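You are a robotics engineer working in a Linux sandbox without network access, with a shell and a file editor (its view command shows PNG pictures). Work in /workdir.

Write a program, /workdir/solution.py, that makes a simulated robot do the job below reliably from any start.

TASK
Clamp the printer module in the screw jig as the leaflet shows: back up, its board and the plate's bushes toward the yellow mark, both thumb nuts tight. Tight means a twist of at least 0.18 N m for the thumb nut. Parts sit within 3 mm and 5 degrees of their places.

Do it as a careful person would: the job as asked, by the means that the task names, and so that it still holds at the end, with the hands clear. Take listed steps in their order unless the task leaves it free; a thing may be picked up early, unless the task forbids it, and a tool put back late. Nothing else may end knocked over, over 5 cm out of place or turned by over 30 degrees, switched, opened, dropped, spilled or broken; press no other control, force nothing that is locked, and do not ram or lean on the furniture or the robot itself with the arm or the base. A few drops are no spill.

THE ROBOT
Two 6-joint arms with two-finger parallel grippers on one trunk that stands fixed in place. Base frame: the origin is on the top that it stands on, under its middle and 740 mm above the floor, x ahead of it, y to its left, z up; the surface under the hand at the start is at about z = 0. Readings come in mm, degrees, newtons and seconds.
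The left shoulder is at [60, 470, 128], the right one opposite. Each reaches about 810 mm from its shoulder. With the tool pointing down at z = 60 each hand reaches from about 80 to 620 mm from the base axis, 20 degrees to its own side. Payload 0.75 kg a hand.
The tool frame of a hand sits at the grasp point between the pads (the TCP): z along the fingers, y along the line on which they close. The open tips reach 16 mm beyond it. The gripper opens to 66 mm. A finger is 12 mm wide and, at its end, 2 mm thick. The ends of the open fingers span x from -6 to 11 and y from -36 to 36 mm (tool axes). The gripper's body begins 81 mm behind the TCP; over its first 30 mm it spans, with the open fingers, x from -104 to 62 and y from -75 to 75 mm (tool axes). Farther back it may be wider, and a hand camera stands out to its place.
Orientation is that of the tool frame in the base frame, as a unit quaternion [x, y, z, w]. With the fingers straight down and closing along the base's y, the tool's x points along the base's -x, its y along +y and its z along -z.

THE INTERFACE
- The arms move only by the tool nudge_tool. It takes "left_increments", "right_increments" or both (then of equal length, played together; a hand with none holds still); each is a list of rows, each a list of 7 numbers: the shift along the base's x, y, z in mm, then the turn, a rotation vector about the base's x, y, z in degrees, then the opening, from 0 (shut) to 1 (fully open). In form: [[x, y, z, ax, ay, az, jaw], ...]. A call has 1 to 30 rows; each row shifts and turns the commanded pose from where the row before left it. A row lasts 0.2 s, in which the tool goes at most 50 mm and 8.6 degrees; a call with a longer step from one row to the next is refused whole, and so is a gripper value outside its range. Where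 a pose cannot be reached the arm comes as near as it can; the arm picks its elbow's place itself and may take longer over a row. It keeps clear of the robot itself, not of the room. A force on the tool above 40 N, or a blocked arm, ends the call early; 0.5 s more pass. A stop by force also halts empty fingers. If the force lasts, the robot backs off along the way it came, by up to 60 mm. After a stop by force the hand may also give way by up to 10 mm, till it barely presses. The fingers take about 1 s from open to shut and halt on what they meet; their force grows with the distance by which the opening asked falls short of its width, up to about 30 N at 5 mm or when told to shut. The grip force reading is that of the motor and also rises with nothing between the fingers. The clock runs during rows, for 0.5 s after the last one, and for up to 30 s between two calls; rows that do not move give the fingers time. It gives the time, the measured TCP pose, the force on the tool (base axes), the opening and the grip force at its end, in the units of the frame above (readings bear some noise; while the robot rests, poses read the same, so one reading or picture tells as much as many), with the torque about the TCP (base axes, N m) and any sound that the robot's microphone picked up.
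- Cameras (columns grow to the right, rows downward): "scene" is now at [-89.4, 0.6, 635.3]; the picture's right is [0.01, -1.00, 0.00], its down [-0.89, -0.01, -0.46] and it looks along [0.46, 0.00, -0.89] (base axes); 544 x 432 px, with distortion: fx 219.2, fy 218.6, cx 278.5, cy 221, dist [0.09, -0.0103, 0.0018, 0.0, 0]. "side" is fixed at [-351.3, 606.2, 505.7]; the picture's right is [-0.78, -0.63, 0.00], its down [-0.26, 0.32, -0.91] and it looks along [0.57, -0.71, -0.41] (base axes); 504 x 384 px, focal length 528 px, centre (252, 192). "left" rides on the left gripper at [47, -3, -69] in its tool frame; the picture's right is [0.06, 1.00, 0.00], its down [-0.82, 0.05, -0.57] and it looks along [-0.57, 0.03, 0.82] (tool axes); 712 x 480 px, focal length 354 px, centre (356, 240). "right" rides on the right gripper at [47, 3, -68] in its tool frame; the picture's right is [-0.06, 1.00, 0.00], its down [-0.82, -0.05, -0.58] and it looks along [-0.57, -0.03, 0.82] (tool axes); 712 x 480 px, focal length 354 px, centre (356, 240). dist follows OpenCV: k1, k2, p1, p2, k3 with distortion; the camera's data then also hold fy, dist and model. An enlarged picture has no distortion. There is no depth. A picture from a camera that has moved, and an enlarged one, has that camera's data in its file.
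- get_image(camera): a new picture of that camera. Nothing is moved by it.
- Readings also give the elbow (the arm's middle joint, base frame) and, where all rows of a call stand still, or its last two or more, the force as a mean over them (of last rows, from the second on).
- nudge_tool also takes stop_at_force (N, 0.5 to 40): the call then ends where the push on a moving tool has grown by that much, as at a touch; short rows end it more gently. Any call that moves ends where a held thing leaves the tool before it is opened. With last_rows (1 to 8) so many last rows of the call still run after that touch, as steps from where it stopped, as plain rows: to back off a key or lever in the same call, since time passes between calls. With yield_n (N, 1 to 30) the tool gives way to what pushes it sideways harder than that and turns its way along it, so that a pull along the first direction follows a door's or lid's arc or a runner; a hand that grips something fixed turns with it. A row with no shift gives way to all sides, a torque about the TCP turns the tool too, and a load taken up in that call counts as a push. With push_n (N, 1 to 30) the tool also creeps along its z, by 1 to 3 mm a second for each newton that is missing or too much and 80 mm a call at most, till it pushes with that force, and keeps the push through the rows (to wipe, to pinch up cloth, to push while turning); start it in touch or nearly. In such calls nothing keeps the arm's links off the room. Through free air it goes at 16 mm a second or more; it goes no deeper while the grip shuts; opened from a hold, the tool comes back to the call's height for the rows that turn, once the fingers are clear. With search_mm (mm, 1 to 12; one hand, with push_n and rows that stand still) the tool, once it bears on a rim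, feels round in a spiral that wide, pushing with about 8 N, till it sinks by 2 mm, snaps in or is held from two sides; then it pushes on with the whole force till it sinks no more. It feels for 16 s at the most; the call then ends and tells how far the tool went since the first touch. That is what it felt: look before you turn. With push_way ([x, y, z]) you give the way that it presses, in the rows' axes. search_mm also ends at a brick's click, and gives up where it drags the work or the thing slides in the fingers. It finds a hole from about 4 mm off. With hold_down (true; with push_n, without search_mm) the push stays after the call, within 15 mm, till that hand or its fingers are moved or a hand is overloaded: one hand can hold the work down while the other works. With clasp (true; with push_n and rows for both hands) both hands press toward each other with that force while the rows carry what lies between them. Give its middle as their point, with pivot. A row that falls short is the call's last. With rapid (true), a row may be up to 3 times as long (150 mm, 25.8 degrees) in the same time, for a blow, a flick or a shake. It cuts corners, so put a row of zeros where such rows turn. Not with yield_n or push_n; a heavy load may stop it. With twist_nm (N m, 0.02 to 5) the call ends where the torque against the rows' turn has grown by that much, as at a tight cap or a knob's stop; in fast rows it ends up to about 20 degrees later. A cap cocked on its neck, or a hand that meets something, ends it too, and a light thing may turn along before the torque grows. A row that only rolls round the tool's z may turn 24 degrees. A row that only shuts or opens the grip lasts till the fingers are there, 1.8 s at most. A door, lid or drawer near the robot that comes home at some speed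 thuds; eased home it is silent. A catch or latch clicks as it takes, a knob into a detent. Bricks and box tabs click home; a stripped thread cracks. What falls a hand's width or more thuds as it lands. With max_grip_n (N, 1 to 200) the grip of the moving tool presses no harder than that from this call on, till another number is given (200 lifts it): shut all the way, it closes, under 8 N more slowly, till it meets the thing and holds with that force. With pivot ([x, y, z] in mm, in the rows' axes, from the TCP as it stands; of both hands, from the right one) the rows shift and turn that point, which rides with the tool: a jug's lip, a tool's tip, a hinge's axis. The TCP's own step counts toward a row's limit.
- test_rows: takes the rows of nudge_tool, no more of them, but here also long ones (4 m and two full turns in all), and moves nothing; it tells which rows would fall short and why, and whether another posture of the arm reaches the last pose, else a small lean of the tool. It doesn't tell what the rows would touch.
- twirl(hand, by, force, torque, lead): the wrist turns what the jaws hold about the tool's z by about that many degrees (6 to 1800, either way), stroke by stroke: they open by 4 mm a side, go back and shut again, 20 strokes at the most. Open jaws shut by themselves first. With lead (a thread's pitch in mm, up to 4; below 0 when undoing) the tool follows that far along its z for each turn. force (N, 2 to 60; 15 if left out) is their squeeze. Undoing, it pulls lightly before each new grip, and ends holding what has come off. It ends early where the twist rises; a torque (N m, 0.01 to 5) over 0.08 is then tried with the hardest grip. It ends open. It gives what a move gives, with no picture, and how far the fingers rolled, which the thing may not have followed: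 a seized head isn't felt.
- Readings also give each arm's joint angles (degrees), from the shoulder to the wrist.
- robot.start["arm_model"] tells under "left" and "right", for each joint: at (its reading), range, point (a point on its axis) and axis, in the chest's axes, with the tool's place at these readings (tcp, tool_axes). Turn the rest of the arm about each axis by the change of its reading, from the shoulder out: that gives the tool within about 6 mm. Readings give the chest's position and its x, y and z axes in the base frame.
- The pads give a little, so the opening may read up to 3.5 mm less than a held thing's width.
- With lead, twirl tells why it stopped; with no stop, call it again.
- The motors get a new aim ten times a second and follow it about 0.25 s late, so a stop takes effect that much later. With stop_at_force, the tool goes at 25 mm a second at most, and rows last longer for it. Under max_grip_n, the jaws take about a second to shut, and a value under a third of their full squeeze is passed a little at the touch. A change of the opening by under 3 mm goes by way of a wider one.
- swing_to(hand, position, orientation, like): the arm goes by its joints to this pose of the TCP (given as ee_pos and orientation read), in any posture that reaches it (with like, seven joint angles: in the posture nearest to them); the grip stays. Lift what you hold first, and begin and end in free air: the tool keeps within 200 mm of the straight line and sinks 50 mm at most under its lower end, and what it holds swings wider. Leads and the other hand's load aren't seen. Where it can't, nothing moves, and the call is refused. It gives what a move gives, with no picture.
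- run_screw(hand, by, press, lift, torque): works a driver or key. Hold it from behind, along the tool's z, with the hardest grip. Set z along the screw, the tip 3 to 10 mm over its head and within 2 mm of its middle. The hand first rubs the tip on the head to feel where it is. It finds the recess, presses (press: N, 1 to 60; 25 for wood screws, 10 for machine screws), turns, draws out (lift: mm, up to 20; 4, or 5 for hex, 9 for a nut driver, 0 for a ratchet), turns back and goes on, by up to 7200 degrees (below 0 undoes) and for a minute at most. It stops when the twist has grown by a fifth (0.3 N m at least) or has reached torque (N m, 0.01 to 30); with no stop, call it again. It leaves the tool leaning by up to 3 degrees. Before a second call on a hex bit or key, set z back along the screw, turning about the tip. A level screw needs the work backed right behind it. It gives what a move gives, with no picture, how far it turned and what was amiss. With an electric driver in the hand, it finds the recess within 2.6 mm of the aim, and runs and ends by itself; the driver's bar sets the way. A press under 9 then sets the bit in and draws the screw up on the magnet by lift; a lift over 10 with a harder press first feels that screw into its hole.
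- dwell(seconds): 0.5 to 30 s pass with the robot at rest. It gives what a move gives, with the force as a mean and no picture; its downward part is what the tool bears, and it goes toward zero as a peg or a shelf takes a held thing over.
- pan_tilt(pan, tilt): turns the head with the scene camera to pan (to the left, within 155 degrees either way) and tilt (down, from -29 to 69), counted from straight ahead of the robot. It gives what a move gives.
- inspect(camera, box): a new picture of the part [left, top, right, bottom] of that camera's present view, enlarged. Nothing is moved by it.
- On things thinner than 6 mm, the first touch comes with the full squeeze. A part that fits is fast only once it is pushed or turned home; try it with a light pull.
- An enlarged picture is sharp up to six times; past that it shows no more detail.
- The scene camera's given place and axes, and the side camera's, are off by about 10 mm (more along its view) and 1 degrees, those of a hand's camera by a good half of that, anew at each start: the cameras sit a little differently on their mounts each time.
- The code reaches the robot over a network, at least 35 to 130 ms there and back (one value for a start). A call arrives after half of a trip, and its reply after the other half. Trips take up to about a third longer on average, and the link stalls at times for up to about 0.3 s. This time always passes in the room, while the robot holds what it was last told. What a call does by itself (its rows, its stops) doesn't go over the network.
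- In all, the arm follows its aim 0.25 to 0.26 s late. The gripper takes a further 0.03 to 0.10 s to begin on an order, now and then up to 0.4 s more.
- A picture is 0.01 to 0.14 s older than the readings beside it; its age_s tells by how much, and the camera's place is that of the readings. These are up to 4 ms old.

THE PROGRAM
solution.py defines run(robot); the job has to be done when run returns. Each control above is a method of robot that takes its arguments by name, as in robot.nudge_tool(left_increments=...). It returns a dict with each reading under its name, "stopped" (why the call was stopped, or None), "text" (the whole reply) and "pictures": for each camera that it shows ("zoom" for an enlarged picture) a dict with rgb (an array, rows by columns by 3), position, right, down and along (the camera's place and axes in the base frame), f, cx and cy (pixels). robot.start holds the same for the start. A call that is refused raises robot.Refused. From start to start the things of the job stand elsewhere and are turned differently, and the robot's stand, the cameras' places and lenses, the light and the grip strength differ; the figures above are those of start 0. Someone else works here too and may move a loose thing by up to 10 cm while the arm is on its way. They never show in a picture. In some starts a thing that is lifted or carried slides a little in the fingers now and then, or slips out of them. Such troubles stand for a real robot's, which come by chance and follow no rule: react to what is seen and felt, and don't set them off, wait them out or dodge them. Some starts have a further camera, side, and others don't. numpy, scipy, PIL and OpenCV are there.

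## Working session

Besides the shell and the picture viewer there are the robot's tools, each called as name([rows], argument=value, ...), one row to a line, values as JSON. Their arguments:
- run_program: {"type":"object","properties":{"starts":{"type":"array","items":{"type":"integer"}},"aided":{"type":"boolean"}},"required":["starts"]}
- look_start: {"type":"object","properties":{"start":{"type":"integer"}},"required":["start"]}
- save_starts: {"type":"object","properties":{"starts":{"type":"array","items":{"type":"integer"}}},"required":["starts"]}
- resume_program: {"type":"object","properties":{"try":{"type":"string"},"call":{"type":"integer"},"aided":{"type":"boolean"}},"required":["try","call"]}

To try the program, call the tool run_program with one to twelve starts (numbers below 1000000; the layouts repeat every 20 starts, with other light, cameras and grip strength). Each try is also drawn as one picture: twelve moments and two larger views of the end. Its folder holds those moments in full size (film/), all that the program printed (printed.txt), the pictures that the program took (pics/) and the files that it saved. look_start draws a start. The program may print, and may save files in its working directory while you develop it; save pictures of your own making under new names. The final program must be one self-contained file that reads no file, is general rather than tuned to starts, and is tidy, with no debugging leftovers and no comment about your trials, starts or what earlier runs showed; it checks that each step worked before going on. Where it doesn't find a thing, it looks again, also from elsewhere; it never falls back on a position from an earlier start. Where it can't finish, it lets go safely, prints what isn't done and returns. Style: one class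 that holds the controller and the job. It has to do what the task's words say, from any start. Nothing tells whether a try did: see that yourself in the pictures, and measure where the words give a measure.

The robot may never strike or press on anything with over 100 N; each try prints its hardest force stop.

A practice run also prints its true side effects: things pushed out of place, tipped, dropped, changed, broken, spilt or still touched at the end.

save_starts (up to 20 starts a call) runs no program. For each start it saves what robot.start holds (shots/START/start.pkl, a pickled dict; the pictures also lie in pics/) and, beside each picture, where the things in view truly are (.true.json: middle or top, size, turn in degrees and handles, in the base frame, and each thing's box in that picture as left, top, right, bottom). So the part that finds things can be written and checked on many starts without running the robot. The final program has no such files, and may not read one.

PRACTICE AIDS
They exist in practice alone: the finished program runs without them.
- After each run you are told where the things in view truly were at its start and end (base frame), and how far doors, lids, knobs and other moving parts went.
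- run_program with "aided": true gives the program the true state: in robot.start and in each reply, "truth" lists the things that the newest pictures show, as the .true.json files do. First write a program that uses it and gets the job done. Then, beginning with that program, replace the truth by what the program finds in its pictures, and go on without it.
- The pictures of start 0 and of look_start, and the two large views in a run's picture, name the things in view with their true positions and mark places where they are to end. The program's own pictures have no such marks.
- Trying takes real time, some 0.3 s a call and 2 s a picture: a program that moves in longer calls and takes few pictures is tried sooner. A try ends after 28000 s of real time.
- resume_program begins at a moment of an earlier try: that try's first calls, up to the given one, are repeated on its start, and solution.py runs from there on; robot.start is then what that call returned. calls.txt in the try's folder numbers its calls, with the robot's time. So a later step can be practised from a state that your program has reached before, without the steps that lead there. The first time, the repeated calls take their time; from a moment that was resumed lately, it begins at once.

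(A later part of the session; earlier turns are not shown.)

run_program(starts=[39,26,32,21,45,27,30,34,20,22,23,24], aided=true)

```text
start 39: the program ran to its end; ended at 592 s after 367 calls; force stops 0; side effects: none; picture: runs/017_start39/film.png
truly, at the start (base frame, mm): module nest middle [94.0, 181.0, 11.0], turned 125.0 degrees; bare printer module middle [243.0, 102.0, 16.0], turned 108.0 degrees; guide plate middle [275.0, -447.0, 11.0], turned 82.0 degrees; thumb nut middle [250.0, -248.0, 8.0], turned -54.0 degrees; thumb nut middle [316.0, -22.0, 8.0], turned 148.0 degrees; printer cover middle [365.0, 510.0, 18.0], turned -86.0 degrees; terminal leaflet middle [539.0, 660.0, 133.0], turned -90.0 degrees; pink display cloth middle [494.0, 338.0, 20.0]; solder reel middle [415.0, -510.0, 15.0], turned 130.0 degrees; display middle [265.0, 525.0, 5.0], turned -93.0 degrees; top case middle [215.0, 400.0, 16.0], turned -88.0 degrees; solder reel middle [525.0, -540.0, 15.0], turned 170.0 degrees; keypad middle [170.0, 525.0, 7.0], turned -85.0 degrees; bottom case middle [245.0, 660.0, 25.0], turned -90.0 degrees; solder reel middle [445.0, -600.0, 15.0], turned 90.0 degrees; screw jig leaflet middle [504.0, -61.0, 133.0], turned -92.0 degrees
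truly, at the end (base frame, mm): module nest middle [215.0, -91.0, 23.0], turned 90.0 degrees; bare printer module middle [218.0, -91.0, 33.0], turned 90.0 degrees; guide plate middle [223.0, -90.0, 60.0], turned -90.0 degrees; thumb nut middle [215.0, -32.0, 63.0], turned 56.0 degrees; thumb nut middle [215.0, -148.0, 63.0], turned -142.0 degrees; printer cover middle [365.0, 510.0, 18.0], turned -86.0 degrees; top case middle [215.0, 400.0, 16.0], turned -88.0 degrees; pink display cloth middle [494.0, 338.0, 20.0]; solder reel middle [415.0, -510.0, 15.0], turned 130.0 degrees; display middle [265.0, 525.0, 5.0], turned -93.0 degrees; keypad middle [170.0, 525.0, 7.0], turned -85.0 degrees; solder reel middle [525.0, -540.0, 15.0], turned 170.0 degrees; solder reel middle [445.0, -600.0, 15.0], turned 90.0 degrees; screw jig leaflet middle [504.0, -61.0, 133.0], turned -92.0 degrees; bottom case middle [245.0, 660.0, 25.0], turned -90.0 degrees; terminal leaflet middle [539.0, 660.0, 133.0], turned -90.0 degrees
The module is clamped and both nuts are tight.
troubles []

start 26: the program ran to its end; ended at 632 s after 392 calls; force stops 0; side effects: none; picture: runs/017_start26/film.png
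truly, at the start (base frame, mm): module nest middle [110.0, 156.0, 11.0], turned 87.0 degrees; bare printer module middle [334.0, 184.0, 16.0], turned 62.0 degrees; guide plate middle [183.0, -161.0, 11.0], turned 161.0 degrees; thumb nut middle [186.0, 127.0, 8.0], turned 52.0 degrees; thumb nut middle [395.0, -172.0, 8.0], turned -177.0 degrees; screw jig leaflet middle [566.0, -49.0, 133.0], turned -90.0 degrees; top case middle [265.0, 450.0, 16.0], turned -88.0 degrees; pink display cloth middle [544.0, 388.0, 20.0]
truly, at the end (base frame, mm): module nest middle [265.0, -40.0, 23.0], turned 90.0 degrees; bare printer module middle [268.0, -40.0, 33.0], turned 90.0 degrees; guide plate middle [272.0, -40.0, 60.0], turned -90.0 degrees; thumb nut middle [265.0, 18.0, 63.0], turned 116.0 degrees; thumb nut middle [265.0, -98.0, 63.0], turned -117.0 degrees; top case middle [265.0, 450.0, 16.0], turned -88.0 degrees; solder reel middle [465.0, -460.0, 15.0], turned 130.0 degrees; pink display cloth middle [544.0, 388.0, 20.0]; printer cover middle [415.0, 560.0, 18.0], turned -86.0 degrees; display middle [315.0, 575.0, 5.0], turned -93.0 degrees; solder reel middle [495.0, -550.0, 15.0], turned 90.0 degrees; keypad middle [220.0, 575.0, 7.0], turned -85.0 degrees; solder reel middle [575.0, -490.0, 15.0], turned 170.0 degrees; bottom case middle [295.0, 710.0, 25.0], turned -90.0 degrees; screw jig leaflet middle [566.0, -49.0, 133.0], turned -90.0 degrees; terminal leaflet middle [588.0, 710.0, 133.0], turned -90.0 degrees
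The module is clamped and both nuts are tight.
troubles ['the nut 2 is not where it was']

start 32: the program ran to its end; ended at 611 s after 373 calls; force stops 0; side effects: none; picture: runs/017_start32/film.png
truly, at the start (base frame, mm): module nest middle [299.0, 249.0, 11.0], turned -26.0 degrees; bare printer module middle [380.0, 103.0, 16.0], turned 89.0 degrees; guide plate middle [361.0, -196.0, 11.0], turned 18.0 degrees; thumb nut middle [156.0, 116.0, 8.0], turned -154.0 degrees; thumb nut middle [383.0, -30.0, 8.0], turned -121.0 degrees; screw jig leaflet middle [578.0, -65.0, 133.0], turned -89.0 degrees; top case middle [265.0, 450.0, 16.0], turned -88.0 degrees; pink display cloth middle [544.0, 388.0, 20.0]
truly, at the end (base frame, mm): module nest middle [265.0, -40.0, 23.0], turned 90.0 degrees; bare printer module middle [268.0, -41.0, 33.0], turned 90.0 degrees; guide plate middle [273.0, -40.0, 60.0], turned -90.0 degrees; thumb nut middle [265.0, 18.0, 63.0], turned -74.0 degrees; thumb nut middle [265.0, -98.0, 63.0], turned -33.0 degrees; top case middle [265.0, 450.0, 16.0], turned -88.0 degrees; solder reel middle [465.0, -460.0, 15.0], turned 130.0 degrees; pink display cloth middle [544.0, 388.0, 20.0]; printer cover middle [415.0, 560.0, 18.0], turned -86.0 degrees; display middle [315.0, 575.0, 5.0], turned -93.0 degrees; solder reel middle [495.0, -550.0, 15.0], turned 90.0 degrees; keypad middle [220.0, 575.0, 7.0], turned -85.0 degrees; solder reel middle [575.0, -490.0, 15.0], turned 170.0 degrees; bottom case middle [295.0, 710.0, 25.0], turned -90.0 degrees; screw jig leaflet middle [578.0, -65.0, 133.0], turned -89.0 degrees; terminal leaflet middle [589.0, 710.0, 133.0], turned -90.0 degrees
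The module is clamped and both nuts are tight.
troubles ['the module is not where it was', 'the plate is not in the hand as it should be']

start 21: the program ran to its end; ended at 712 s after 452 calls; force stops 1, the hardest at 40 N; side effects: none; picture: runs/017_start21/film.png
truly, at the start (base frame, mm): module nest middle [388.0, 226.0, 11.0], turned 57.0 degrees; bare printer module middle [431.0, 55.0, 16.0], turned 58.0 degrees; guide plate middle [379.0, -269.0, 11.0], turned -32.0 degrees; thumb nut middle [201.0, -122.0, 8.0], turned -144.0 degrees; thumb nut middle [405.0, -81.0, 8.0], turned -44.0 degrees; screw jig leaflet middle [607.0, -62.0, 133.0], turned -92.0 degrees; top case middle [315.0, 400.0, 16.0], turned -88.0 degrees; pink display cloth middle [594.0, 338.0, 20.0]
truly, at the end (base frame, mm): module nest middle [315.0, -90.0, 23.0], turned -90.0 degrees; bare printer module middle [319.0, -90.0, 33.0], turned 90.0 degrees; guide plate middle [323.0, -90.0, 60.0], turned -90.0 degrees; thumb nut middle [315.0, -32.0, 63.0], turned -64.0 degrees; thumb nut middle [315.0, -148.0, 63.0], turned 93.0 degrees; top case middle [315.0, 400.0, 16.0], turned -88.0 degrees; display middle [365.0, 525.0, 5.0], turned -93.0 degrees; keypad middle [270.0, 525.0, 7.0], turned -85.0 degrees; printer cover middle [465.0, 510.0, 18.0], turned -86.0 degrees; solder reel middle [515.0, -510.0, 15.0], turned 130.0 degrees; pink display cloth middle [594.0, 338.0, 20.0]; bottom case middle [345.0, 660.0, 25.0], turned -90.0 degrees; solder reel middle [545.0, -600.0, 15.0], turned 90.0 degrees; solder reel middle [625.0, -540.0, 15.0], turned 170.0 degrees; terminal leaflet middle [639.0, 660.0, 133.0], turned -90.0 degrees; screw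 jig leaflet middle [607.0, -62.0, 133.0], turned -92.0 degrees
The module is clamped and both nuts are tight.
troubles ['the module is not where it was', 'the nut 2 is not in the hand as it should be']

start 45: the program ran to its end; ended at 614 s after 374 calls; force stops 0; side effects: none; picture: runs/017_start45/film.png
truly, at the start (base frame, mm): module nest middle [224.0, 147.0, 11.0], turned 37.0 degrees; bare printer module middle [437.0, 140.0, 16.0], turned 76.0 degrees; guide plate middle [419.0, -169.0, 11.0], turned 114.0 degrees; thumb nut middle [444.0, 44.0, 8.0], turned -86.0 degrees; thumb nut middle [322.0, -150.0, 8.0], turned -79.0 degrees; screw jig leaflet middle [617.0, 38.0, 133.0], turned -92.0 degrees; solder reel middle [515.0, -410.0, 15.0], turned 130.0 degrees; top case middle [315.0, 500.0, 16.0], turned -88.0 degrees
truly, at the end (base frame, mm): module nest middle [315.0, 10.0, 23.0], turned 90.0 degrees; bare printer module middle [317.0, 10.0, 33.0], turned 90.0 degrees; guide plate middle [323.0, 11.0, 60.0], turned -90.0 degrees; thumb nut middle [315.0, 68.0, 63.0], turned 0.0 degrees; thumb nut middle [315.0, -48.0, 63.0], turned 5.0 degrees; top case middle [315.0, 500.0, 16.0], turned -88.0 degrees; solder reel middle [515.0, -410.0, 15.0], turned 130.0 degrees; solder reel middle [545.0, -500.0, 15.0], turned 90.0 degrees; pink display cloth middle [594.0, 438.0, 20.0]; display middle [365.0, 625.0, 5.0], turned -93.0 degrees; printer cover middle [465.0, 610.0, 18.0], turned -86.0 degrees; keypad middle [270.0, 625.0, 7.0], turned -85.0 degrees; solder reel middle [625.0, -440.0, 15.0], turned 170.0 degrees; bottom case middle [345.0, 760.0, 25.0], turned -90.0 degrees
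The module is clamped and both nuts are tight.
troubles ['the module is not where it was']

start 27: the program ran to its end; ended at 655 s after 394 calls; force stops 0; side effects: none; picture: runs/017_start27/film.png
truly, at the start (base frame, mm): module nest middle [205.0, 192.0, 11.0], turned 66.0 degrees; bare printer module middle [333.0, 180.0, 16.0], turned 82.0 degrees; guide plate middle [160.0, -92.0, 11.0], turned -120.0 degrees; thumb nut middle [458.0, -15.0, 8.0], turned 27.0 degrees; thumb nut middle [349.0, -183.0, 8.0], turned -155.0 degrees; screw jig leaflet middle [599.0, 18.0, 133.0], turned -88.0 degrees; solder reel middle [515.0, -410.0, 15.0], turned 130.0 degrees; top case middle [315.0, 500.0, 16.0], turned -88.0 degrees
truly, at the end (base frame, mm): module nest middle [315.0, 10.0, 23.0], turned 90.0 degrees; bare printer module middle [317.0, 11.0, 33.0], turned 90.0 degrees; guide plate middle [322.0, 10.0, 60.0], turned -90.0 degrees; thumb nut middle [315.0, 68.0, 63.0], turned 158.0 degrees; thumb nut middle [315.0, -48.0, 63.0], turned -59.0 degrees; top case middle [315.0, 500.0, 16.0], turned -88.0 degrees; solder reel middle [515.0, -410.0, 15.0], turned 130.0 degrees; solder reel middle [545.0, -500.0, 15.0], turned 90.0 degrees; pink display cloth middle [594.0, 438.0, 20.0]; display middle [365.0, 625.0, 5.0], turned -93.0 degrees; keypad middle [270.0, 625.0, 7.0], turned -85.0 degrees; printer cover middle [465.0, 610.0, 18.0], turned -86.0 degrees; solder reel middle [625.0, -440.0, 15.0], turned 170.0 degrees
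The module is clamped and both nuts are tight.
troubles ['the nest is not where it was']

start 30: the program ran to its end; ended at 583 s after 353 calls; force stops 0; side effects: none; picture: runs/017_start30/film.png
truly, at the start (base frame, mm): module nest middle [285.0, 190.0, 11.0], turned 151.0 degrees; bare printer module middle [435.0, 196.0, 16.0], turned 82.0 degrees; guide plate middle [428.0, -65.0, 11.0], turned -118.0 degrees; thumb nut middle [227.0, 53.0, 8.0], turned -31.0 degrees; thumb nut middle [405.0, -228.0, 8.0], turned -42.0 degrees; screw jig leaflet middle [624.0, 10.0, 133.0], turned -90.0 degrees; solder reel middle [515.0, -410.0, 15.0], turned 130.0 degrees; top case middle [315.0, 500.0, 16.0], turned -88.0 degrees
truly, at the end (base frame, mm): module nest middle [315.0, 10.0, 23.0], turned -90.0 degrees; bare printer module middle [319.0, 9.0, 33.0], turned 90.0 degrees; guide plate middle [322.0, 10.0, 60.0], turned -90.0 degrees; thumb nut middle [315.0, 68.0, 63.0], turned 3.0 degrees; thumb nut middle [315.0, -48.0, 63.0], turned 45.0 degrees; top case middle [315.0, 500.0, 16.0], turned -88.0 degrees; solder reel middle [515.0, -410.0, 15.0], turned 130.0 degrees; solder reel middle [545.0, -500.0, 15.0], turned 90.0 degrees; pink display cloth middle [594.0, 438.0, 20.0]; display middle [365.0, 625.0, 5.0], turned -93.0 degrees; printer cover middle [465.0, 610.0, 18.0], turned -86.0 degrees; keypad middle [270.0, 625.0, 7.0], turned -85.0 degrees; solder reel middle [625.0, -440.0, 15.0], turned 170.0 degrees
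The module is clamped and both nuts are tight.
troubles []

start 34: the program ran to its end; ended at 585 s after 361 calls; force stops 0; side effects: none; picture: runs/017_start34/film.png
truly, at the start (base frame, mm): module nest middle [257.0, 182.0, 11.0], turned -76.0 degrees; bare printer module middle [413.0, 117.0, 16.0], turned 69.0 degrees; guide plate middle [168.0, -314.0, 11.0], turned 13.0 degrees; thumb nut middle [395.0, -295.0, 8.0], turned -55.0 degrees; thumb nut middle [341.0, -226.0, 8.0], turned 165.0 degrees; solder reel middle [515.0, -510.0, 15.0], turned 130.0 degrees; screw jig leaflet middle [615.0, -57.0, 133.0], turned -89.0 degrees; solder reel middle [625.0, -540.0, 15.0], turned 170.0 degrees; solder reel middle [545.0, -600.0, 15.0], turned 90.0 degrees; top case middle [315.0, 400.0, 16.0], turned -88.0 degrees; pink display cloth middle [594.0, 338.0, 20.0]
truly, at the end (base frame, mm): module nest middle [315.0, -90.0, 23.0], turned 90.0 degrees; bare printer module middle [317.0, -90.0, 33.0], turned 90.0 degrees; guide plate middle [322.0, -90.0, 60.0], turned -90.0 degrees; thumb nut middle [315.0, -148.0, 63.0], turned 42.0 degrees; thumb nut middle [315.0, -32.0, 63.0], turned -96.0 degrees; top case middle [315.0, 400.0, 16.0], turned -88.0 degrees; display middle [365.0, 525.0, 5.0], turned -93.0 degrees; keypad middle [270.0, 525.0, 7.0], turned -85.0 degrees; printer cover middle [465.0, 510.0, 18.0], turned -86.0 degrees; solder reel middle [515.0, -510.0, 15.0], turned 130.0 degrees; pink display cloth middle [594.0, 338.0, 20.0]; bottom case middle [345.0, 660.0, 25.0], turned -90.0 degrees; solder reel middle [545.0, -600.0, 15.0], turned 90.0 degrees; solder reel middle [625.0, -540.0, 15.0], turned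 170.0 degrees; screw jig leaflet middle [615.0, -57.0, 133.0], turned -89.0 degrees; terminal leaflet middle [639.0, 660.0, 133.0], turned -90.0 degrees
The module is clamped and both nuts are tight.
troubles ['the nest is not where it was']

start 20: the program ran to its end; ended at 660 s after 410 calls; force stops 0; side effects: none; picture: runs/017_start20/film.png
truly, at the start (base frame, mm): module nest middle [175.0, 164.0, 11.0], turned -137.0 degrees; bare printer module middle [300.0, 241.0, 16.0], turned 87.0 degrees; guide plate middle [329.0, -197.0, 11.0], turned -39.0 degrees; thumb nut middle [115.0, -110.0, 8.0], turned 167.0 degrees; thumb nut middle [367.0, -41.0, 8.0], turned 12.0 degrees; screw jig leaflet middle [531.0, 17.0, 133.0], turned -91.0 degrees; solder reel middle [465.0, -410.0, 15.0], turned 130.0 degrees; pink display cloth middle [544.0, 438.0, 20.0]
truly, at the end (base frame, mm): module nest middle [265.0, 10.0, 23.0], turned -90.0 degrees; bare printer module middle [268.0, 10.0, 33.0], turned 90.0 degrees; guide plate middle [272.0, 10.0, 60.0], turned -90.0 degrees; thumb nut middle [265.0, 68.0, 63.0], turned -89.0 degrees; thumb nut middle [265.0, -48.0, 63.0], turned 114.0 degrees; solder reel middle [465.0, -410.0, 15.0], turned 130.0 degrees; top case middle [265.0, 500.0, 16.0], turned -88.0 degrees; pink display cloth middle [544.0, 438.0, 20.0]; solder reel middle [495.0, -500.0, 15.0], turned 90.0 degrees; solder reel middle [575.0, -440.0, 15.0], turned 170.0 degrees; printer cover middle [415.0, 610.0, 18.0], turned -86.0 degrees; display middle [315.0, 625.0, 5.0], turned -93.0 degrees; keypad middle [220.0, 625.0, 7.0], turned -85.0 degrees; screw jig leaflet middle [531.0, 17.0, 133.0], turned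 -91.0 degrees
The module is clamped and both nuts are tight.
troubles ['the plate is not in the hand as it should be', 'the right arm was stopped', 'the right arm was stopped']

start 22: the program ran to its end; ended at 1045 s after 634 calls; force stops 0; side effects: none; picture: runs/017_start22/film.png
truly, at the start (base frame, mm): module nest middle [55.0, 202.0, 11.0], turned 148.0 degrees; bare printer module middle [323.0, 233.0, 16.0], turned 100.0 degrees; guide plate middle [327.0, -245.0, 11.0], turned 131.0 degrees; thumb nut middle [193.0, -153.0, 8.0], turned 117.0 degrees; thumb nut middle [321.0, -146.0, 8.0], turned -91.0 degrees; screw jig leaflet middle [580.0, -19.0, 133.0], turned -91.0 degrees; solder reel middle [465.0, -410.0, 15.0], turned 130.0 degrees; pink display cloth middle [544.0, 438.0, 20.0]; top case middle [265.0, 500.0, 16.0], turned -88.0 degrees; solder reel middle [575.0, -440.0, 15.0], turned 170.0 degrees
truly, at the end (base frame, mm): module nest middle [265.0, 10.0, 23.0], turned -90.0 degrees; bare printer module middle [268.0, 10.0, 33.0], turned 90.0 degrees; guide plate middle [273.0, 10.0, 60.0], turned -90.0 degrees; thumb nut middle [265.0, 68.0, 63.0], turned -152.0 degrees; thumb nut middle [265.0, -48.0, 63.0], turned -6.0 degrees; solder reel middle [465.0, -410.0, 15.0], turned 130.0 degrees; top case middle [265.0, 500.0, 16.0], turned -88.0 degrees; solder reel middle [495.0, -500.0, 15.0], turned 90.0 degrees; pink display cloth middle [544.0, 438.0, 20.0]; solder reel middle [575.0, -440.0, 15.0], turned 170.0 degrees; printer cover middle [415.0, 610.0, 18.0], turned -86.0 degrees; display middle [315.0, 625.0, 5.0], turned -93.0 degrees; keypad middle [220.0, 625.0, 7.0], turned -85.0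 degrees; screw jig leaflet middle [580.0, -19.0, 133.0], turned -91.0 degrees
The module is clamped and both nuts are tight.
troubles ['the nest does not go into its place', 'the module is not where it was']

start 23: the program ran to its end; ended at 595 s after 365 calls; force stops 0; side effects: none; picture: runs/017_start23/film.png
truly, at the start (base frame, mm): module nest middle [124.0, 164.0, 11.0], turned 31.0 degrees; bare printer module middle [308.0, 234.0, 16.0], turned 98.0 degrees; guide plate middle [371.0, -293.0, 11.0], turned -91.0 degrees; thumb nut middle [367.0, -37.0, 8.0], turned 35.0 degrees; thumb nut middle [302.0, -234.0, 8.0], turned -59.0 degrees; screw jig leaflet middle [547.0, 16.0, 133.0], turned -94.0 degrees; solder reel middle [465.0, -410.0, 15.0], turned 130.0 degrees; top case middle [265.0, 500.0, 16.0], turned -88.0 degrees; pink display cloth middle [544.0, 438.0, 20.0]; solder reel middle [575.0, -440.0, 15.0], turned 170.0 degrees
truly, at the end (base frame, mm): module nest middle [265.0, 10.0, 23.0], turned 90.0 degrees; bare printer module middle [267.0, 9.0, 33.0], turned 90.0 degrees; guide plate middle [272.0, 11.0, 60.0], turned -90.0 degrees; thumb nut middle [265.0, 68.0, 63.0], turned -176.0 degrees; thumb nut middle [265.0, -48.0, 63.0], turned 60.0 degrees; solder reel middle [465.0, -410.0, 15.0], turned 130.0 degrees; top case middle [265.0, 500.0, 16.0], turned -88.0 degrees; solder reel middle [495.0, -500.0, 15.0], turned 90.0 degrees; pink display cloth middle [544.0, 438.0, 20.0]; printer cover middle [415.0, 610.0, 18.0], turned -86.0 degrees; solder reel middle [575.0, -440.0, 15.0], turned 170.0 degrees; display middle [315.0, 625.0, 5.0], turned -93.0 degrees; keypad middle [220.0, 625.0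, 7.0], turned -85.0 degrees; screw jig leaflet middle [547.0, 16.0, 133.0], turned -94.0 degrees; bottom case middle [295.0, 760.0, 25.0], turned -90.0 degrees
The module is clamped and both nuts are tight.
troubles []

start 24: the program ran to its end; ended at 850 s after 534 calls; force stops 0; side effects: none; picture: runs/017_start24/film.png
truly, at the start (base frame, mm): module nest middle [246.0, 227.0, 11.0], turned 58.0 degrees; bare printer module middle [436.0, 130.0, 16.0], turned 85.0 degrees; guide plate middle [184.0, -243.0, 11.0], turned 66.0 degrees; thumb nut middle [430.0, -131.0, 8.0], turned 49.0 degrees; thumb nut middle [354.0, -232.0, 8.0], turned -166.0 degrees; screw jig leaflet middle [608.0, -111.0, 133.0], turned -90.0 degrees; solder reel middle [515.0, -510.0, 15.0], turned 130.0 degrees; top case middle [315.0, 400.0, 16.0], turned -88.0 degrees; solder reel middle [625.0, -540.0, 15.0], turned 170.0 degrees; solder reel middle [545.0, -600.0, 15.0], turned 90.0 degrees; pink display cloth middle [594.0, 338.0, 20.0]
truly, at the end (base frame, mm): module nest middle [315.0, -90.0, 23.0], turned -90.0 degrees; bare printer module middle [317.0, -90.0, 33.0], turned 90.0 degrees; guide plate middle [323.0, -90.0, 60.0], turned -90.0 degrees; thumb nut middle [315.0, -32.0, 63.0], turned 147.0 degrees; thumb nut middle [315.0, -148.0, 63.0], turned -74.0 degrees; top case middle [315.0, 400.0, 16.0], turned -88.0 degrees; display middle [365.0, 525.0, 5.0], turned -93.0 degrees; keypad middle [270.0, 525.0, 7.0], turned -85.0 degrees; printer cover middle [465.0, 510.0, 18.0], turned -86.0 degrees; solder reel middle [515.0, -510.0, 15.0], turned 130.0 degrees; pink display cloth middle [594.0, 338.0, 20.0]; bottom case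 middle [345.0, 660.0, 25.0], turned -90.0 degrees; solder reel middle [545.0, -600.0, 15.0], turned 90.0 degrees; screw jig leaflet middle [608.0, -111.0, 133.0], turned -90.0 degrees; solder reel middle [625.0, -540.0, 15.0], turned 170.0 degrees; terminal leaflet middle [639.0, 660.0, 133.0], turned -90.0 degrees
The module is clamped and both nuts are tight.
troubles ['the nest is not in the hand as it should be', 'the nest is not where it was', 'the plate is not in the hand as it should be', 'the right arm was stopped']
```

```bash
cd /workdir; for s in 32 20 24 21; do echo == $s; grep -B7 -A0 "TROUBLE.*\(hand\|stopped\)" runs/017_start$s/notes.txt | cut -c1-175; done
```

```text
== 32
[133|194]   see plate r sup 0.85 n 311 sur 0.56 [ 0.5  -0.21 -0.52 -0.08 -0.4  -0.04] 
[133|194]   see+ plate r sup 0.85 n 311 sur 0.35 [ 0.49 -0.21 -0.52 -0.08 -0.4  -0.04] 
[134|197]     step r 20.0 left [ 0.07  0.02  1.1   0.06 -0.14 -0.47] lag [-0.06 -2.38 -0.81  0.23  0.22  0.03] F [-0.9, 0.3, -7.6]
[135|198]     step r 44.9 left [-0.33 -0.42 -0.91 -0.02  0.14 -0.  ] lag [-0.12 -2.25 -0.69  0.32  0.16 -0.05] F [0.2, 1.1, -6.2]
[136|199] STOPPED stopped (right hand): the held thing left the tool; the commanded pose is now the measured one
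[138|206]     step r 188.1 left [-1.93 -1.12 -8.32  1.09  0.47 -0.14] lag [-0.08 -0.44  1.48  1.05 -2.5  -0.23] F [-4.0, -9.9, -3.2]
[140|208]     step r 17.2 left [-0.06  0.02  0.05  0.16 -0.15  0.06] lag [-0.11 -0.17  0.2   0.08 -0.42 -0.12] F [0.7, 1.8, 5.2]
[141|208] TROUBLE the plate is not in the hand as it should be
== 20
[118|167]     step r 41.0 left [-0.87 -0.95  0.15  0.13 -0.05  0.02] lag [ 0.06 -0.37 -0.47 -0.13 -0.37  0.07] F [-6.4, -6.8, 1.0]
[119|167]   see plate r sup 0.87 n 315 sur 1.0 [ 0.84 -0.28 -0.44  0.05 -0.25 -0.  ] 
[119|167]   see+ plate r sup 0.86 n 312 sur 0.24 [ 0.82 -0.28 -0.44  0.06 -0.29 -0.01] 
[120|169]     step r 5.5 left [ 0.37 -0.61 -0.36 -0.07  0.08 -0.3 ] lag [-0.2  -0.11 -0.09 -0.12 -0.15 -0.04] F [0.2, 2.3, 4.5]
[121|171]     step r 25.4 left [-0.84 -0.05 -0.94 -0.09  0.27 -0.11] lag [-0.09 -0.02 -0.1   0.03 -0.07  0.15] F [1.8, 1.2, 4.7]
[123|174] grip right 0 -> 31.1 24.1
[124|176]     step r 25.0 left [ 1.11  0.46  0.11  0.07 -0.03 -0.29] lag [-0.12 -1.88 -0.96  0.02  0.28  0.12] F [-0.9, -0.2, -7.1]
[125|176] TROUBLE the plate is not in the hand as it should be
[126|176] STOPPED stopped in row 1 (right hand): the held thing left the tool; the commanded pose is now the measured one
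[126|176] TROUBLE the right arm was stopped
--
[144|202]     step r 41.2 left [-0.65  0.05 -0.05 -0.07  0.15 -0.17] lag [ 0.21 -0.08 -0.77 -0.15 -0.15  0.35] F [-6.0, -6.4, 1.5]
[145|202]   see plate r sup 0.82 n 286 sur 0.82 [ 0.48 -0.1   0.01  0.03 -0.24 -0.3 ] 
[145|202]   see+ plate r sup 0.84 n 289 sur 0.13 [ 0.37 -0.11  0.02  0.04 -0.42 -0.39] 
[146|204]     step r 5.0 left [ 0.6  -0.67  0.56  0.28 -0.25 -0.37] lag [ 0.08 -0.36  0.33 -0.15 -0.65  0.43] F [0.7, -0.7, 4.0]
[147|206]     step r 24.4 left [-0.58  0.21 -1.29 -0.02  0.29  0.03] lag [ 0.05  0.03  0.03  0.36 -0.33  0.02] F [1.9, -0.1, 4.4]
[149|208] grip right 0 -> 30.9 23.9
[150|210] STOPPED stopped in row 6 (right hand): the held thing left the tool; the commanded pose is now the measured one
[150|210] TROUBLE the right arm was stopped
== 24
[87|132]     dip  [0.51 0.   0.   0.  ] -> [-0.93  2.36 17.91 -0.83 -0.79  0.25] 1.11 [-7.3, -9.6, 12.9]
[87|132] blocked [-0.93  2.36 17.91 -0.83 -0.79  0.25]
[89|135]     step r 24.4 left [-0.41 -0.76 -0.14  0.11 -0.13 -0.17] lag [ 0.19 -2.73 -0.41 -0.14 -0.09  0.4 ] F [-0.1, 0.7, -7.0]
[90|135]   see nest r sup 0.13 n 17 sur 0.2 [-0.08 -0.02  0.01 -0.01 -0.1   0.03] BAD
[90|135]   see+ nest r sup 0.18 n 34 sur 2.76 [ 2.03 -5.29 -2.07 -7.15 -4.77  2.13] BAD
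[90|135]   see nest r sup 0.13 n 17 sur 0.2 [-0.08 -0.02  0.01 -0.01 -0.1   0.03] BAD
[90|135]   see+ nest r sup 0.25 n 39 sur 2.27 [ 3.53 -5.49 -3.35 -5.77 -2.49  5.45] BAD
[90|135] TROUBLE the nest is not in the hand as it should be
--
[275|409]     step r 41.7 left [-0.13 -0.25 -0.63  0.01  0.18 -0.02] lag [ 0.04  0.03  0.    0.22 -0.11  0.03] F [0.0, 0.7, 4.4]
[276|409]   see plate r sup 0.81 n 312 sur 0.62 [ 0.45 -0.27  0.   -0.04  0.07  0.16] 
[276|409]   see+ plate r sup 0.81 n 309 sur 0.13 [ 0.46 -0.28  0.01 -0.05  0.11  0.17] 
[277|410]     step r 5.6 left [-0.29 -0.15 -0.36 -0.06  0.04  0.19] lag [-0.12  0.02  0.01  0.09 -0.09 -0.41] F [-0.9, 1.7, 3.9]
[278|412]     step r 25.4 left [-1.11 -0.11 -0.67  0.05  0.   -0.08] lag [ 0.06 -0.03  0.19  0.13 -0.3  -0.06] F [1.3, 0.6, 5.0]
[280|415] grip right 0 -> 31.3 28.3
[281|417]     step r 25.0 left [-0.48 -0.47 -0.3  -0.11  0.03 -0.1 ] lag [ 0.12 -1.47 -0.64  0.03  0.15  0.3 ] F [-0.5, 1.1, -8.2]
[282|417] TROUBLE the plate is not in the hand as it should be
[283|417] STOPPED stopped in row 1 (right hand): the held thing left the tool; the commanded pose is now the measured one
[283|417] TROUBLE the right arm was stopped
== 21
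[336|512]   see nut 2 r sup 0.86 n 92 sur 0.66 [-0.35 -0.6   0.69 -0.29 -0.48  0.16] 
[336|512]   see+ nut 2 r sup 0.8 n 88 sur 0.53 [-0.2  -0.82  0.52 -1.14 -1.09 -0.07] 
[337|515]     step r 20.0 left [0.57 0.64 0.24 0.02 0.02 0.15] lag [-0.02 -2.43 -1.27  0.02  0.51 -0.24] F [0.4, -1.4, -7.3]
[338|516]     step r 51.8 left [-0.05 -0.28 -0.58 -0.18  0.01 -0.36] lag [ 0.01 -2.46 -1.05 -0.09  0.47  0.15] F [-1.7, -0.7, -6.4]
[339|517] STOPPED stopped (right hand): the held thing left the tool; the commanded pose is now the measured one
[341|525]     step r 110.6 left [-0.82  1.37 -9.9   0.53 -1.53  0.35] lag [ 0.4  -2.4   2.64 -0.86 -3.82  0.24] F [9.2, 9.9, -0.3]
[343|527]     step r 23.3 left [ 0.39  0.13 -0.31  0.18  0.09  0.07] lag [ 0.03 -0.23  0.15  0.09 -0.36 -0.08] F [1.9, 0.8, 5.1]
[344|527] TROUBLE the nut 2 is not in the hand as it should be
```

```bash
cd /workdir && grep -v "step\|FIND" runs/017_start22/notes.txt | awk '/TROUBLE/{exit} {print}' | tail -n +8 | cut -c1-165 | head -120
```

```text
[24|44]   see right r sup 0.93 n 257 sur 0.78 [ 0.29 -0.06 -0.61 -0.2   0.08 -0.15] 
[24|44] PLAN nest [ 77.05 193.71  -0.01] left cost 2.48 grasp [ 43.7  -21.25  25.56] [-0.    0.99  0.1 ] to jig [ 0.  0. 12.] 1.9s
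[27|52]   see nest l sup 0.95 n 206 sur 2.15 [-32.06 -20.54  -1.46  -2.29   2.06  -0.27] 
[29|54]   see nest l sup 0.93 n 275 sur 1.89 [-0.55 -1.8   0.82 -0.84 -0.8   0.12] 
[31|56]   see nest l sup 0.92 n 208 sur 1.56 [-0.22 -0.17 -0.36 -0.57 -0.73  0.03] 
[36|64] grip left 0 -> 11.3 27.1
[38|66]   see nest l sup 0.88 n 159 sur 0.94 [ 0.38  0.69 -0.52 -1.11 -0.34 -0.03] 
[38|66]   see+ nest l sup 0.81 n 149 sur 0.46 [ 0.45  0.49 -0.85 -1.12 -0.55  0.09] 
[43|76]   see nest l sup 0.79 n 142 sur 0.55 [ 0.01  0.   -0.13 -0.47 -0.07 -0.15] 
[43|76]   see+ nest l sup 0.78 n 140 sur 0.21 [ 0.05 -0.01 -0.21 -0.83 -0.02 -0.2 ] 
[43|76]   see jig l sup 0.86 n 103 sur 3.85 [-10.85  13.13   1.25   0.54   0.43   0.55] 
[43|76]   true [('nest', [197.0, -60.0, 97.0], -90.0, 2)] est [210.33 -60.96  86.3 ] off [-65.39  68.77  74.28   0.53   0.03  -0.76]
[45|79]   see nest l sup 0.94 n 166 sur 0.42 [ 0.04 -0.16 -0.19 -0.27 -0.    0.04] 
[45|79]   see jig l sup 0.84 n 149 sur 1.53 [-2.05  0.16 -0.23 -0.19  0.23  0.18] 
[45|79]   true [('nest', [265.0, -76.0, 89.0], -89.0, 2)] est [277.32 -73.88  78.35] off [-80.31   1.44  66.31  -0.31  -0.15  -0.28]
[47|82]   see nest l sup 0.98 n 163 sur 0.23 [ 0.04 -0.07 -0.05 -0.16 -0.03  0.04] 
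[47|82]   see jig l sup 0.0 n 0 sur 0.0 [0. 0. 0. 0. 0. 0.] BAD
[47|82]   true [('nest', [263.0, 6.0, 85.0], -89.0, 3)] est [274.97   6.85  75.34] off [ 0.45  2.08 63.32  0.03 -0.2  -0.23]
[49|84]   see nest l sup 0.92 n 140 sur 0.15 [-0.01 -0.03 -0.08 -0.04  0.06 -0.  ] 
[49|84]   see jig l sup 1.0 n 59 sur 0.87 [-1.53 -0.12 -0.41  0.    0.09 -0.02] 
[49|84]   true [('nest', [264.0, 6.0, 64.0], -89.0, 3)] est [276.18   5.2   53.95] off [-1.24  0.52 41.92  0.07 -0.1   0.11]
[50|86]     trim [ 0.  -0.3  0.  -0. ] -> [-0.06 -1.17 41.18 -0.28 -0.44 -0.01] -1.14 [-0.7, 2.1, -2.8]
[51|87]     trim [ 0.    0.13  0.   -0.  ] -> [-0.27 -1.22 41.35 -0.4  -0.44 -0.01] -1.03 [-2.6, 4.9, -4.1]
[52|89]     trim [ 0.    0.12  0.   -0.  ] -> [-1.4   0.58 41.99 -0.05 -0.11  0.22] -0.92 [-3.4, 6.1, -3.9]
[53|90]     trim [ 0.   -0.09  0.   -0.  ] -> [-1.45  0.27 42.29 -0.05 -0.1   0.11] -1.09 [-4.0, 5.0, -2.2]
[54|92]     trim [ 0.   -0.07  0.   -0.  ] -> [-1.83 -0.23 42.48 -0.05 -0.1   0.12] -1.15 [-1.2, -0.8, -1.1]
[55|93]     trim [ 0.   -0.05  0.23 -0.  ] -> [-0.61 -1.21 42.05 -0.4  -0.44  0.11] -1.02 [-0.9, 1.0, -2.4]
[56|94]     trim [ 0.    0.02  0.1  -0.  ] -> [-0.61 -1.21 42.05 -0.4  -0.44  0.11] -1.05 [-0.2, 0.9, -1.7]
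[57|96]     trim [ 0.    0.02  0.1  -0.  ] -> [-0.51 -1.21 42.15 -0.4  -0.44  0.11] -1.02 [1.1, -1.8, -2.6]
[58|97]     dip  [0.45 0.   0.   0.  ] -> [-0.6  -1.14 38.88 -0.29 -0.67  0.08] 0.06 [-7.6, 12.4, -0.3]
[59|99]     dip  [0.45 0.   0.   0.  ] -> [-1.   -1.73 37.75 -0.28 -0.55 -0.03] 0.36 [-1.4, 2.7, 5.5]
[60|100]     dip  [0.45 0.   0.   0.  ] -> [-0.9  -1.57 35.18 -0.16 -0.66 -0.16] 0.55 [-5.6, 11.1, 3.6]
[61|102]     dip  [0.19 0.   0.   0.  ] -> [-0.99 -1.67 34.98 -0.16 -0.66 -0.16] 0.7 [-2.9, 7.4, 9.5]
[62|103]     dip  [0.17 0.   0.   0.  ] -> [-0.99 -1.67 34.98 -0.16 -0.66 -0.16] 0.86 [-2.7, 3.4, 9.6]
[63|105]     dip  [0.17 0.   0.   0.  ] -> [-1.   -1.68 35.07 -0.16 -0.54 -0.28] 1.08 [1.6, -1.7, 14.9]
[63|105] blocked [-1.   -1.68 35.07 -0.16 -0.54 -0.28]
[67|108]   see nest l sup 0.81 n 117 sur 1.51 [-0.21 -0.45 -0.05  0.1   0.9   0.17] 
[67|108]   see+ nest l sup 0.98 n 125 sur 0.8 [-0.56  0.07  2.12  0.45  1.98  0.14] 
[67|108]   see jig l sup 1.0 n 59 sur 0.36 [ 0.29 -0.02 -0.02  0.01 -0.05  0.01] 
[67|108]   true [('nest', [265.0, 8.0, 64.0], -89.0, 2)] est [277.4    6.4   53.71] off [-0.05 -0.7  41.68  0.63  1.59  0.34]
[68|110]     trim [ 0.    0.   -0.12 -0.4 ] -> [ 0.41 -0.58 41.25  0.53  1.72 -0.  ] -1.06 [-1.4, 2.0, -4.0]
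[69|112]     trim [ 0.    0.19 -0.16 -0.  ] -> [ 0.17 -0.68 41.43  0.53  1.84  0.  ] -1.15 [1.6, -3.2, -0.2]
[70|113]     trim [ 0.    0.18 -0.1  -0.  ] -> [-0.54 -0.91 41.56  0.42  2.07  0.01] -1.13 [-0.4, 0.8, -1.8]
[71|114]     trim [ 0.    0.13  0.   -0.  ] -> [-1.7   0.36 42.03  0.76  2.17  0.13] -1.29 [-0.1, -0.2, -0.8]
[72|116]     trim [ 0.   -0.17  0.14 -0.  ] -> [-1.6   0.16 42.13  0.76  2.17  0.13] -1.18 [0.7, -2.1, -2.2]
[73|117]     trim [ 0.   -0.14  0.14 -0.  ] -> [ 0.04 -0.52 41.86  0.64  1.83  0.12] -1.15 [-3.5, 6.5, -4.6]
[74|119]     trim [ 0.    0.   -0.07 -0.  ] -> [-0.32 -0.76 42.01  0.53  1.95  0.12] -1.14 [2.1, -2.7, -0.2]
[75|120]     trim [ 0.    0.06 -0.   -0.  ] -> [-0.86 -1.05 41.99  0.53  2.06  0.13] -1.24 [3.1, -4.3, -1.3]
[76|122]     dip  [0.45 0.   0.   0.  ] -> [-0.65 -0.83 38.35  0.76  1.83  0.1 ] 0.05 [-3.4, 4.9, 2.7]
[77|123]     dip  [0.45 0.   0.   0.  ] -> [-1.5  -0.82 37.64  0.76  1.84 -0.01] 0.29 [-7.2, 12.4, 3.0]
[78|125]     dip  [0.45 0.   0.   0.  ] -> [-1.48 -0.87 37.67  0.88  1.83 -0.01] 0.69 [-6.7, 12.4, 6.1]
[79|126]     dip  [0.45 0.   0.   0.  ] -> [-1.57 -0.93 37.58  1.    1.95 -0.12] 1.11 [0.0, -0.2, 13.7]
[79|126] blocked [-1.57 -0.93 37.58  1.    1.95 -0.12]
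[82|128]   see nest l sup 0.96 n 131 sur 0.57 [ 0.12 -0.06 -0.23  0.1  -0.28  0.  ] 
[82|128]   see jig l sup 1.0 n 60 sur 0.68 [-0.52  0.03  0.07 -0.03  0.1  -0.06] 
[82|128]   true [('nest', [266.0, 8.0, 64.0], -89.0, 3)] est [277.83   6.89  53.93] off [ 0.44 -1.15 41.9   0.07 -0.15  0.1 ]
[83|130]     trim [ 0.    0.31 -0.14 -0.  ] -> [-1.46  0.5  41.59  0.3   0.19  0.23] -1.23 [-0.5, 1.7, -2.9]
[84|132]     trim [ 0.   -0.17  0.   -0.  ] -> [-1.47  0.15 41.66  0.18  0.2   0.23] -1.18 [-0.5, 1.1, -1.5]
[85|133]     trim [ 0.   -0.13  0.11 -0.  ] -> [-1.36  0.04 41.76  0.18  0.19  0.23] -1.18 [2.4, -3.8, -0.7]
[86|134]     trim [ 0.   -0.11  0.   -0.  ] -> [-0.24 -1.63 41.11 -0.16 -0.03  0.1 ] -1.22 [3.5, -7.2, 0.6]
[87|136]     trim [ 0.    0.08  0.11 -0.  ] -> [ 0.21 -0.59 40.97 -0.05 -0.14  0.1 ] -1.14 [-0.8, 2.4, -3.8]
[88|137]     trim [ 0.    0.04 -0.06 -0.  ] -> [-0.8  -1.11 41.27 -0.16  0.2   0.22] -1.11 [5.4, -7.8, 0.6]
[89|139]     trim [ 0.    0.03  0.03 -0.  ] -> [-0.8  -1.11 41.37 -0.16  0.2   0.22] -1.19 [-0.5, 1.0, -3.0]
[90|140]     trim [ 0.    0.03  0.03 -0.  ] -> [-0.9  -1.11 41.47 -0.16  0.2   0.22] -1.21 [2.7, -3.5, -1.2]
[91|142]     dip  [0.45 0.   0.   0.  ] -> [-1.68 -1.34 39.67 -0.04  0.2   0.22] 0.14 [-7.3, 11.7, 0.9]
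[92|143]     dip  [0.45 0.   0.   0.  ] -> [-1.81 -1.5  38.51  0.08  0.09 -0.02] 0.31 [-3.1, 4.7, 5.2]
[93|145]     dip  [0.45 0.   0.   0.  ] -> [-1.36 -1.76 36.15  0.2  -0.02 -0.26] 0.5 [-7.1, 12.9, 3.1]
[94|146]     dip  [0.3 0.  0.  0. ] -> [-1.31 -1.77 35.85  0.2  -0.01 -0.38] 0.76 [-3.0, 6.0, 6.0]
[95|148]     dip  [0.26 0.   0.   0.  ] -> [-1.27 -1.78 35.65  0.21 -0.01 -0.49] 1.0 [0.5, 2.4, 11.9]
[95|148] blocked [-1.27 -1.78 35.65  0.21 -0.01 -0.49]
[98|150]   see nest l sup 0.92 n 119 sur 0.63 [-0.05  0.12  0.31 -0.19  0.2  -0.08] 
[98|150]   see+ nest l sup 0.94 n 119 sur 0.19 [-0.13  0.05  0.66  0.43  0.33  0.11] 
[98|150]   see jig l sup 1.0 n 60 sur 0.4 [ 0.28 -0.08 -0.05 -0.02 -0.05 -0.08] 
[98|150]   true [('nest', [265.0, 8.0, 63.0], -89.0, 3)] est [277.09   6.47  52.94] off [ 0.04 -0.41 40.91 -0.11 -0.11 -0.05]
[99|152]     trim [ 0.    0.21 -0.26 -0.  ] -> [-0.13 -0.36 41.37 -0.23  0.   -0.05] -1.14 [-3.6, 6.5, -3.0]
[100|153]     trim [ 0.    0.18 -0.24 -0.  ] -> [-1.83  0.27 41.8  -0.23  0.35  0.08] -1.23 [4.3, -5.8, 0.6]
[101|155]     trim [ 0.  -0.1  0.  -0. ] -> [-1.64 -0.1  42.2  -0.34  0.24 -0.04] -1.29 [-4.1, 7.8, -3.7]
[102|156]     dip  [0.45 0.   0.   0.  ] -> [-1.73 -0.53 39.12 -0.22  0.13 -0.17] 0.07 [-3.3, 7.4, 1.9]
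[103|158]     dip  [0.45 0.   0.   0.  ] -> [-1.73 -0.73 38.91 -0.22  0.12 -0.17] 0.48 [0.6, 1.5, 6.2]
[104|159]     dip  [0.45 0.   0.   0.  ] -> [-1.17 -0.79 36.67 -0.1  -0.1  -0.3 ] 0.67 [-2.9, 6.9, 6.7]
[105|161]     dip  [0.36 0.   0.   0.  ] -> [-1.16 -0.85 35.3   0.02 -0.09 -0.53] 0.85 [-3.1, 6.8, 11.8]
[106|162]     dip  [0.2 0.  0.  0. ] -> [-1.11 -0.96 35.2   0.02 -0.09 -0.65] 1.02 [1.3, 0.8, 14.0]
[106|162] blocked [-1.11 -0.96 35.2   0.02 -0.09 -0.65]
[110|166]   see nest l sup 0.88 n 116 sur 0.5 [ 0.05  0.14  0.3   0.14 -0.09 -0.07] 
[110|166]   see+ nest l sup 0.95 n 121 sur 0.32 [-0.1   0.06  0.88  1.26  0.08  0.26] 
[110|166]   see jig l sup 1.0 n 59 sur 0.11 [-0.09  0.01  0.01 -0.    0.02 -0.  ] 
[110|166]   true [('nest', [265.0, 8.0, 64.0], -89.0, 3)] est [276.96   6.32  54.49] off [-0.11 -0.28 42.46  1.03  0.21  0.32]
[111|168]     trim [ 0.   -0.19 -0.12 -0.29] -> [-0.88 -2.3  42.9   0.57  0.46 -0.02] -1.26 [3.1, -5.1, 0.3]
[112|169]     trim [ 0.    0.1   0.18 -0.  ] -> [-0.64 -1.36 42.86  0.68  0.34 -0.02] -1.22 [0.7, -1.8, -1.9]
[113|171]     trim [0.   0.   0.09 0.  ] -> [-0.54 -1.36 42.86  0.68  0.34 -0.02] -1.21 [3.0, -4.8, -1.7]
[114|172]     trim [0.   0.   0.08 0.  ] -> [-0.44 -1.26 42.96  0.68  0.34 -0.02] -1.2 [2.1, -4.4, -1.2]
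[115|174]     trim [0.   0.   0.06 0.  ] -> [ 1.1  -0.63 42.47  0.78 -0.12  0.09] -1.24 [-0.3, 2.1, -4.0]
[116|175]     trim [ 0.    0.   -0.08 -0.  ] -> [ 0.99 -0.78 42.64  0.67 -0.12  0.09] -1.2 [1.8, -2.5, -0.4]
[117|176]     trim [ 0.    0.   -0.07 -0.  ] -> [ 0.89 -0.78 42.74  0.67 -0.12  0.09] -1.24 [1.7, -2.8, -0.5]
[118|178]     trim [ 0.    0.   -0.06 -0.  ] -> [-0.   -1.31 43.77  0.56  0.11  0.1 ] -1.19 [-3.3, 5.8, -4.5]
[119|179]     dip  [0.45 0.   0.   0.  ] -> [ 0.04 -0.75 40.03  0.67 -0.23  0.07] 0.04 [-2.8, 4.0, 2.8]
[120|181]     dip  [0.45 0.   0.   0.  ] -> [-0.71 -0.83 39.09  0.67 -0.11  0.07] 0.37 [-5.6, 10.1, 2.6]
[121|182]     dip  [0.45 0.   0.   0.  ] -> [-0.34 -0.91 35.48  0.91 -0.46  0.05] 0.34 [-4.5, 9.8, 4.7]
[122|184]     dip  [0.22 0.   0.   0.  ] -> [-0.58 -1.1  35.45  0.91 -0.35  0.05] 0.57 [-0.8, 1.3, 9.1]
[123|185]     dip  [0.22 0.   0.   0.  ] -> [-0.64 -1.01 35.46  0.91 -0.35 -0.06] 0.76 [-1.7, 4.4, 9.6]
[124|186]     dip  [0.22 0.   0.   0.  ] -> [-0.72 -1.06 35.38  1.03 -0.35 -0.06] 0.91 [-0.7, 3.5, 10.2]
[125|188]     dip  [0.21 0.   0.   0.  ] -> [-1.12 -1.15 35.07  1.03 -0.35 -0.06] 1.02 [-5.4, 11.5, 9.9]
[125|188] blocked [-1.12 -1.15 35.07  1.03 -0.35 -0.06]
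[128|190]   see nest l sup 0.92 n 110 sur 0.47 [ 0.07  0.19  0.21  0.17 -0.03 -0.15] 
[128|190]   see jig l sup 1.0 n 60 sur 0.17 [ 0.14 -0.01 -0.01  0.01 -0.03  0.  ] 
[128|190]   true [('nest', [264.0, 8.0, 64.0], -89.0, 3)] est [275.43   6.45  53.24] off [ 0.05  1.25 41.22  0.12 -0.24 -0.18]
[129|192]     trim [ 0.   -0.   -0.19  0.  ] -> [-0.3   1.15 41.5   0.12 -0.12 -0.18] -1.23 [0.8, -0.9, -1.5]
[130|194]     trim [ 0.   -0.   -0.11  0.  ] -> [-0.49  0.95 41.79  0.12 -0.12 -0.17] -1.29 [-1.1, 1.9, -2.7]
[131|195]     dip  [0.45 0.   0.   0.  ] -> [-0.75  0.87 39.29  0.12 -0.24 -0.19] 0.18 [-2.7, 6.6, 1.6]
[132|197]     dip  [0.45 0.   0.   0.  ] -> [-1.11  0.68 38.43  0.36 -0.24 -0.18] 0.4 [-4.8, 7.8, 3.9]
[133|198]     dip  [0.45 0.   0.   0.  ] -> [-1.21  0.59 36.65  0.35 -0.47 -0.19] 0.57 [-4.4, 9.2, 5.1]
[134|200]     dip  [0.35 0.   0.   0.  ] -> [-1.    0.33 35.18  0.47 -0.58 -0.32] 0.7 [-6.4, 12.1, 5.8]
[135|201]     dip  [0.19 0.   0.   0.  ] -> [-0.94  0.37 35.12  0.59 -0.58 -0.43] 0.83 [-2.6, 6.6, 9.5]
[136|202]     dip  [0.18 0.   0.   0.  ] -> [-0.94  0.27 35.12  0.59 -0.58 -0.43] 1.0 [-5.3, 10.1, 8.3]
[137|204]     dip  [0.18 0.   0.   0.  ] -> [-0.68  0.29 34.58  0.93 -1.05 -0.65] 0.69 [-1.6, 6.3, 13.5]
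[138|205]     dip  [0.12 0.   0.   0.  ] -> [-0.63  0.38 34.58  0.94 -1.04 -0.77] 0.81 [-5.4, 12.9, 6.5]
[139|207]     dip  [0.12 0.   0.   0.  ] -> [-0.63  0.38 34.38  0.94 -1.04 -0.77] 0.92 [-0.6, 2.5, 11.3]
[141|210]     dip  [0.45 0.   0.   0.  ] -> [-1.54 -0.71 35.88 -0.06  0.58 -0.66] 0.37 [-0.6, 2.0, 6.2]
[142|211]     dip  [0.45 0.   0.   0.  ] -> [-1.42 -0.78 35.53  0.05  0.47 -0.77] 0.67 [-8.2, 15.6, 6.0]
[143|213]     dip  [0.45 0.   0.   0.  ] -> [-1.25 -0.75 35.29  0.17  0.24 -0.89] 0.92 [-7.6, 13.5, 7.8]
```

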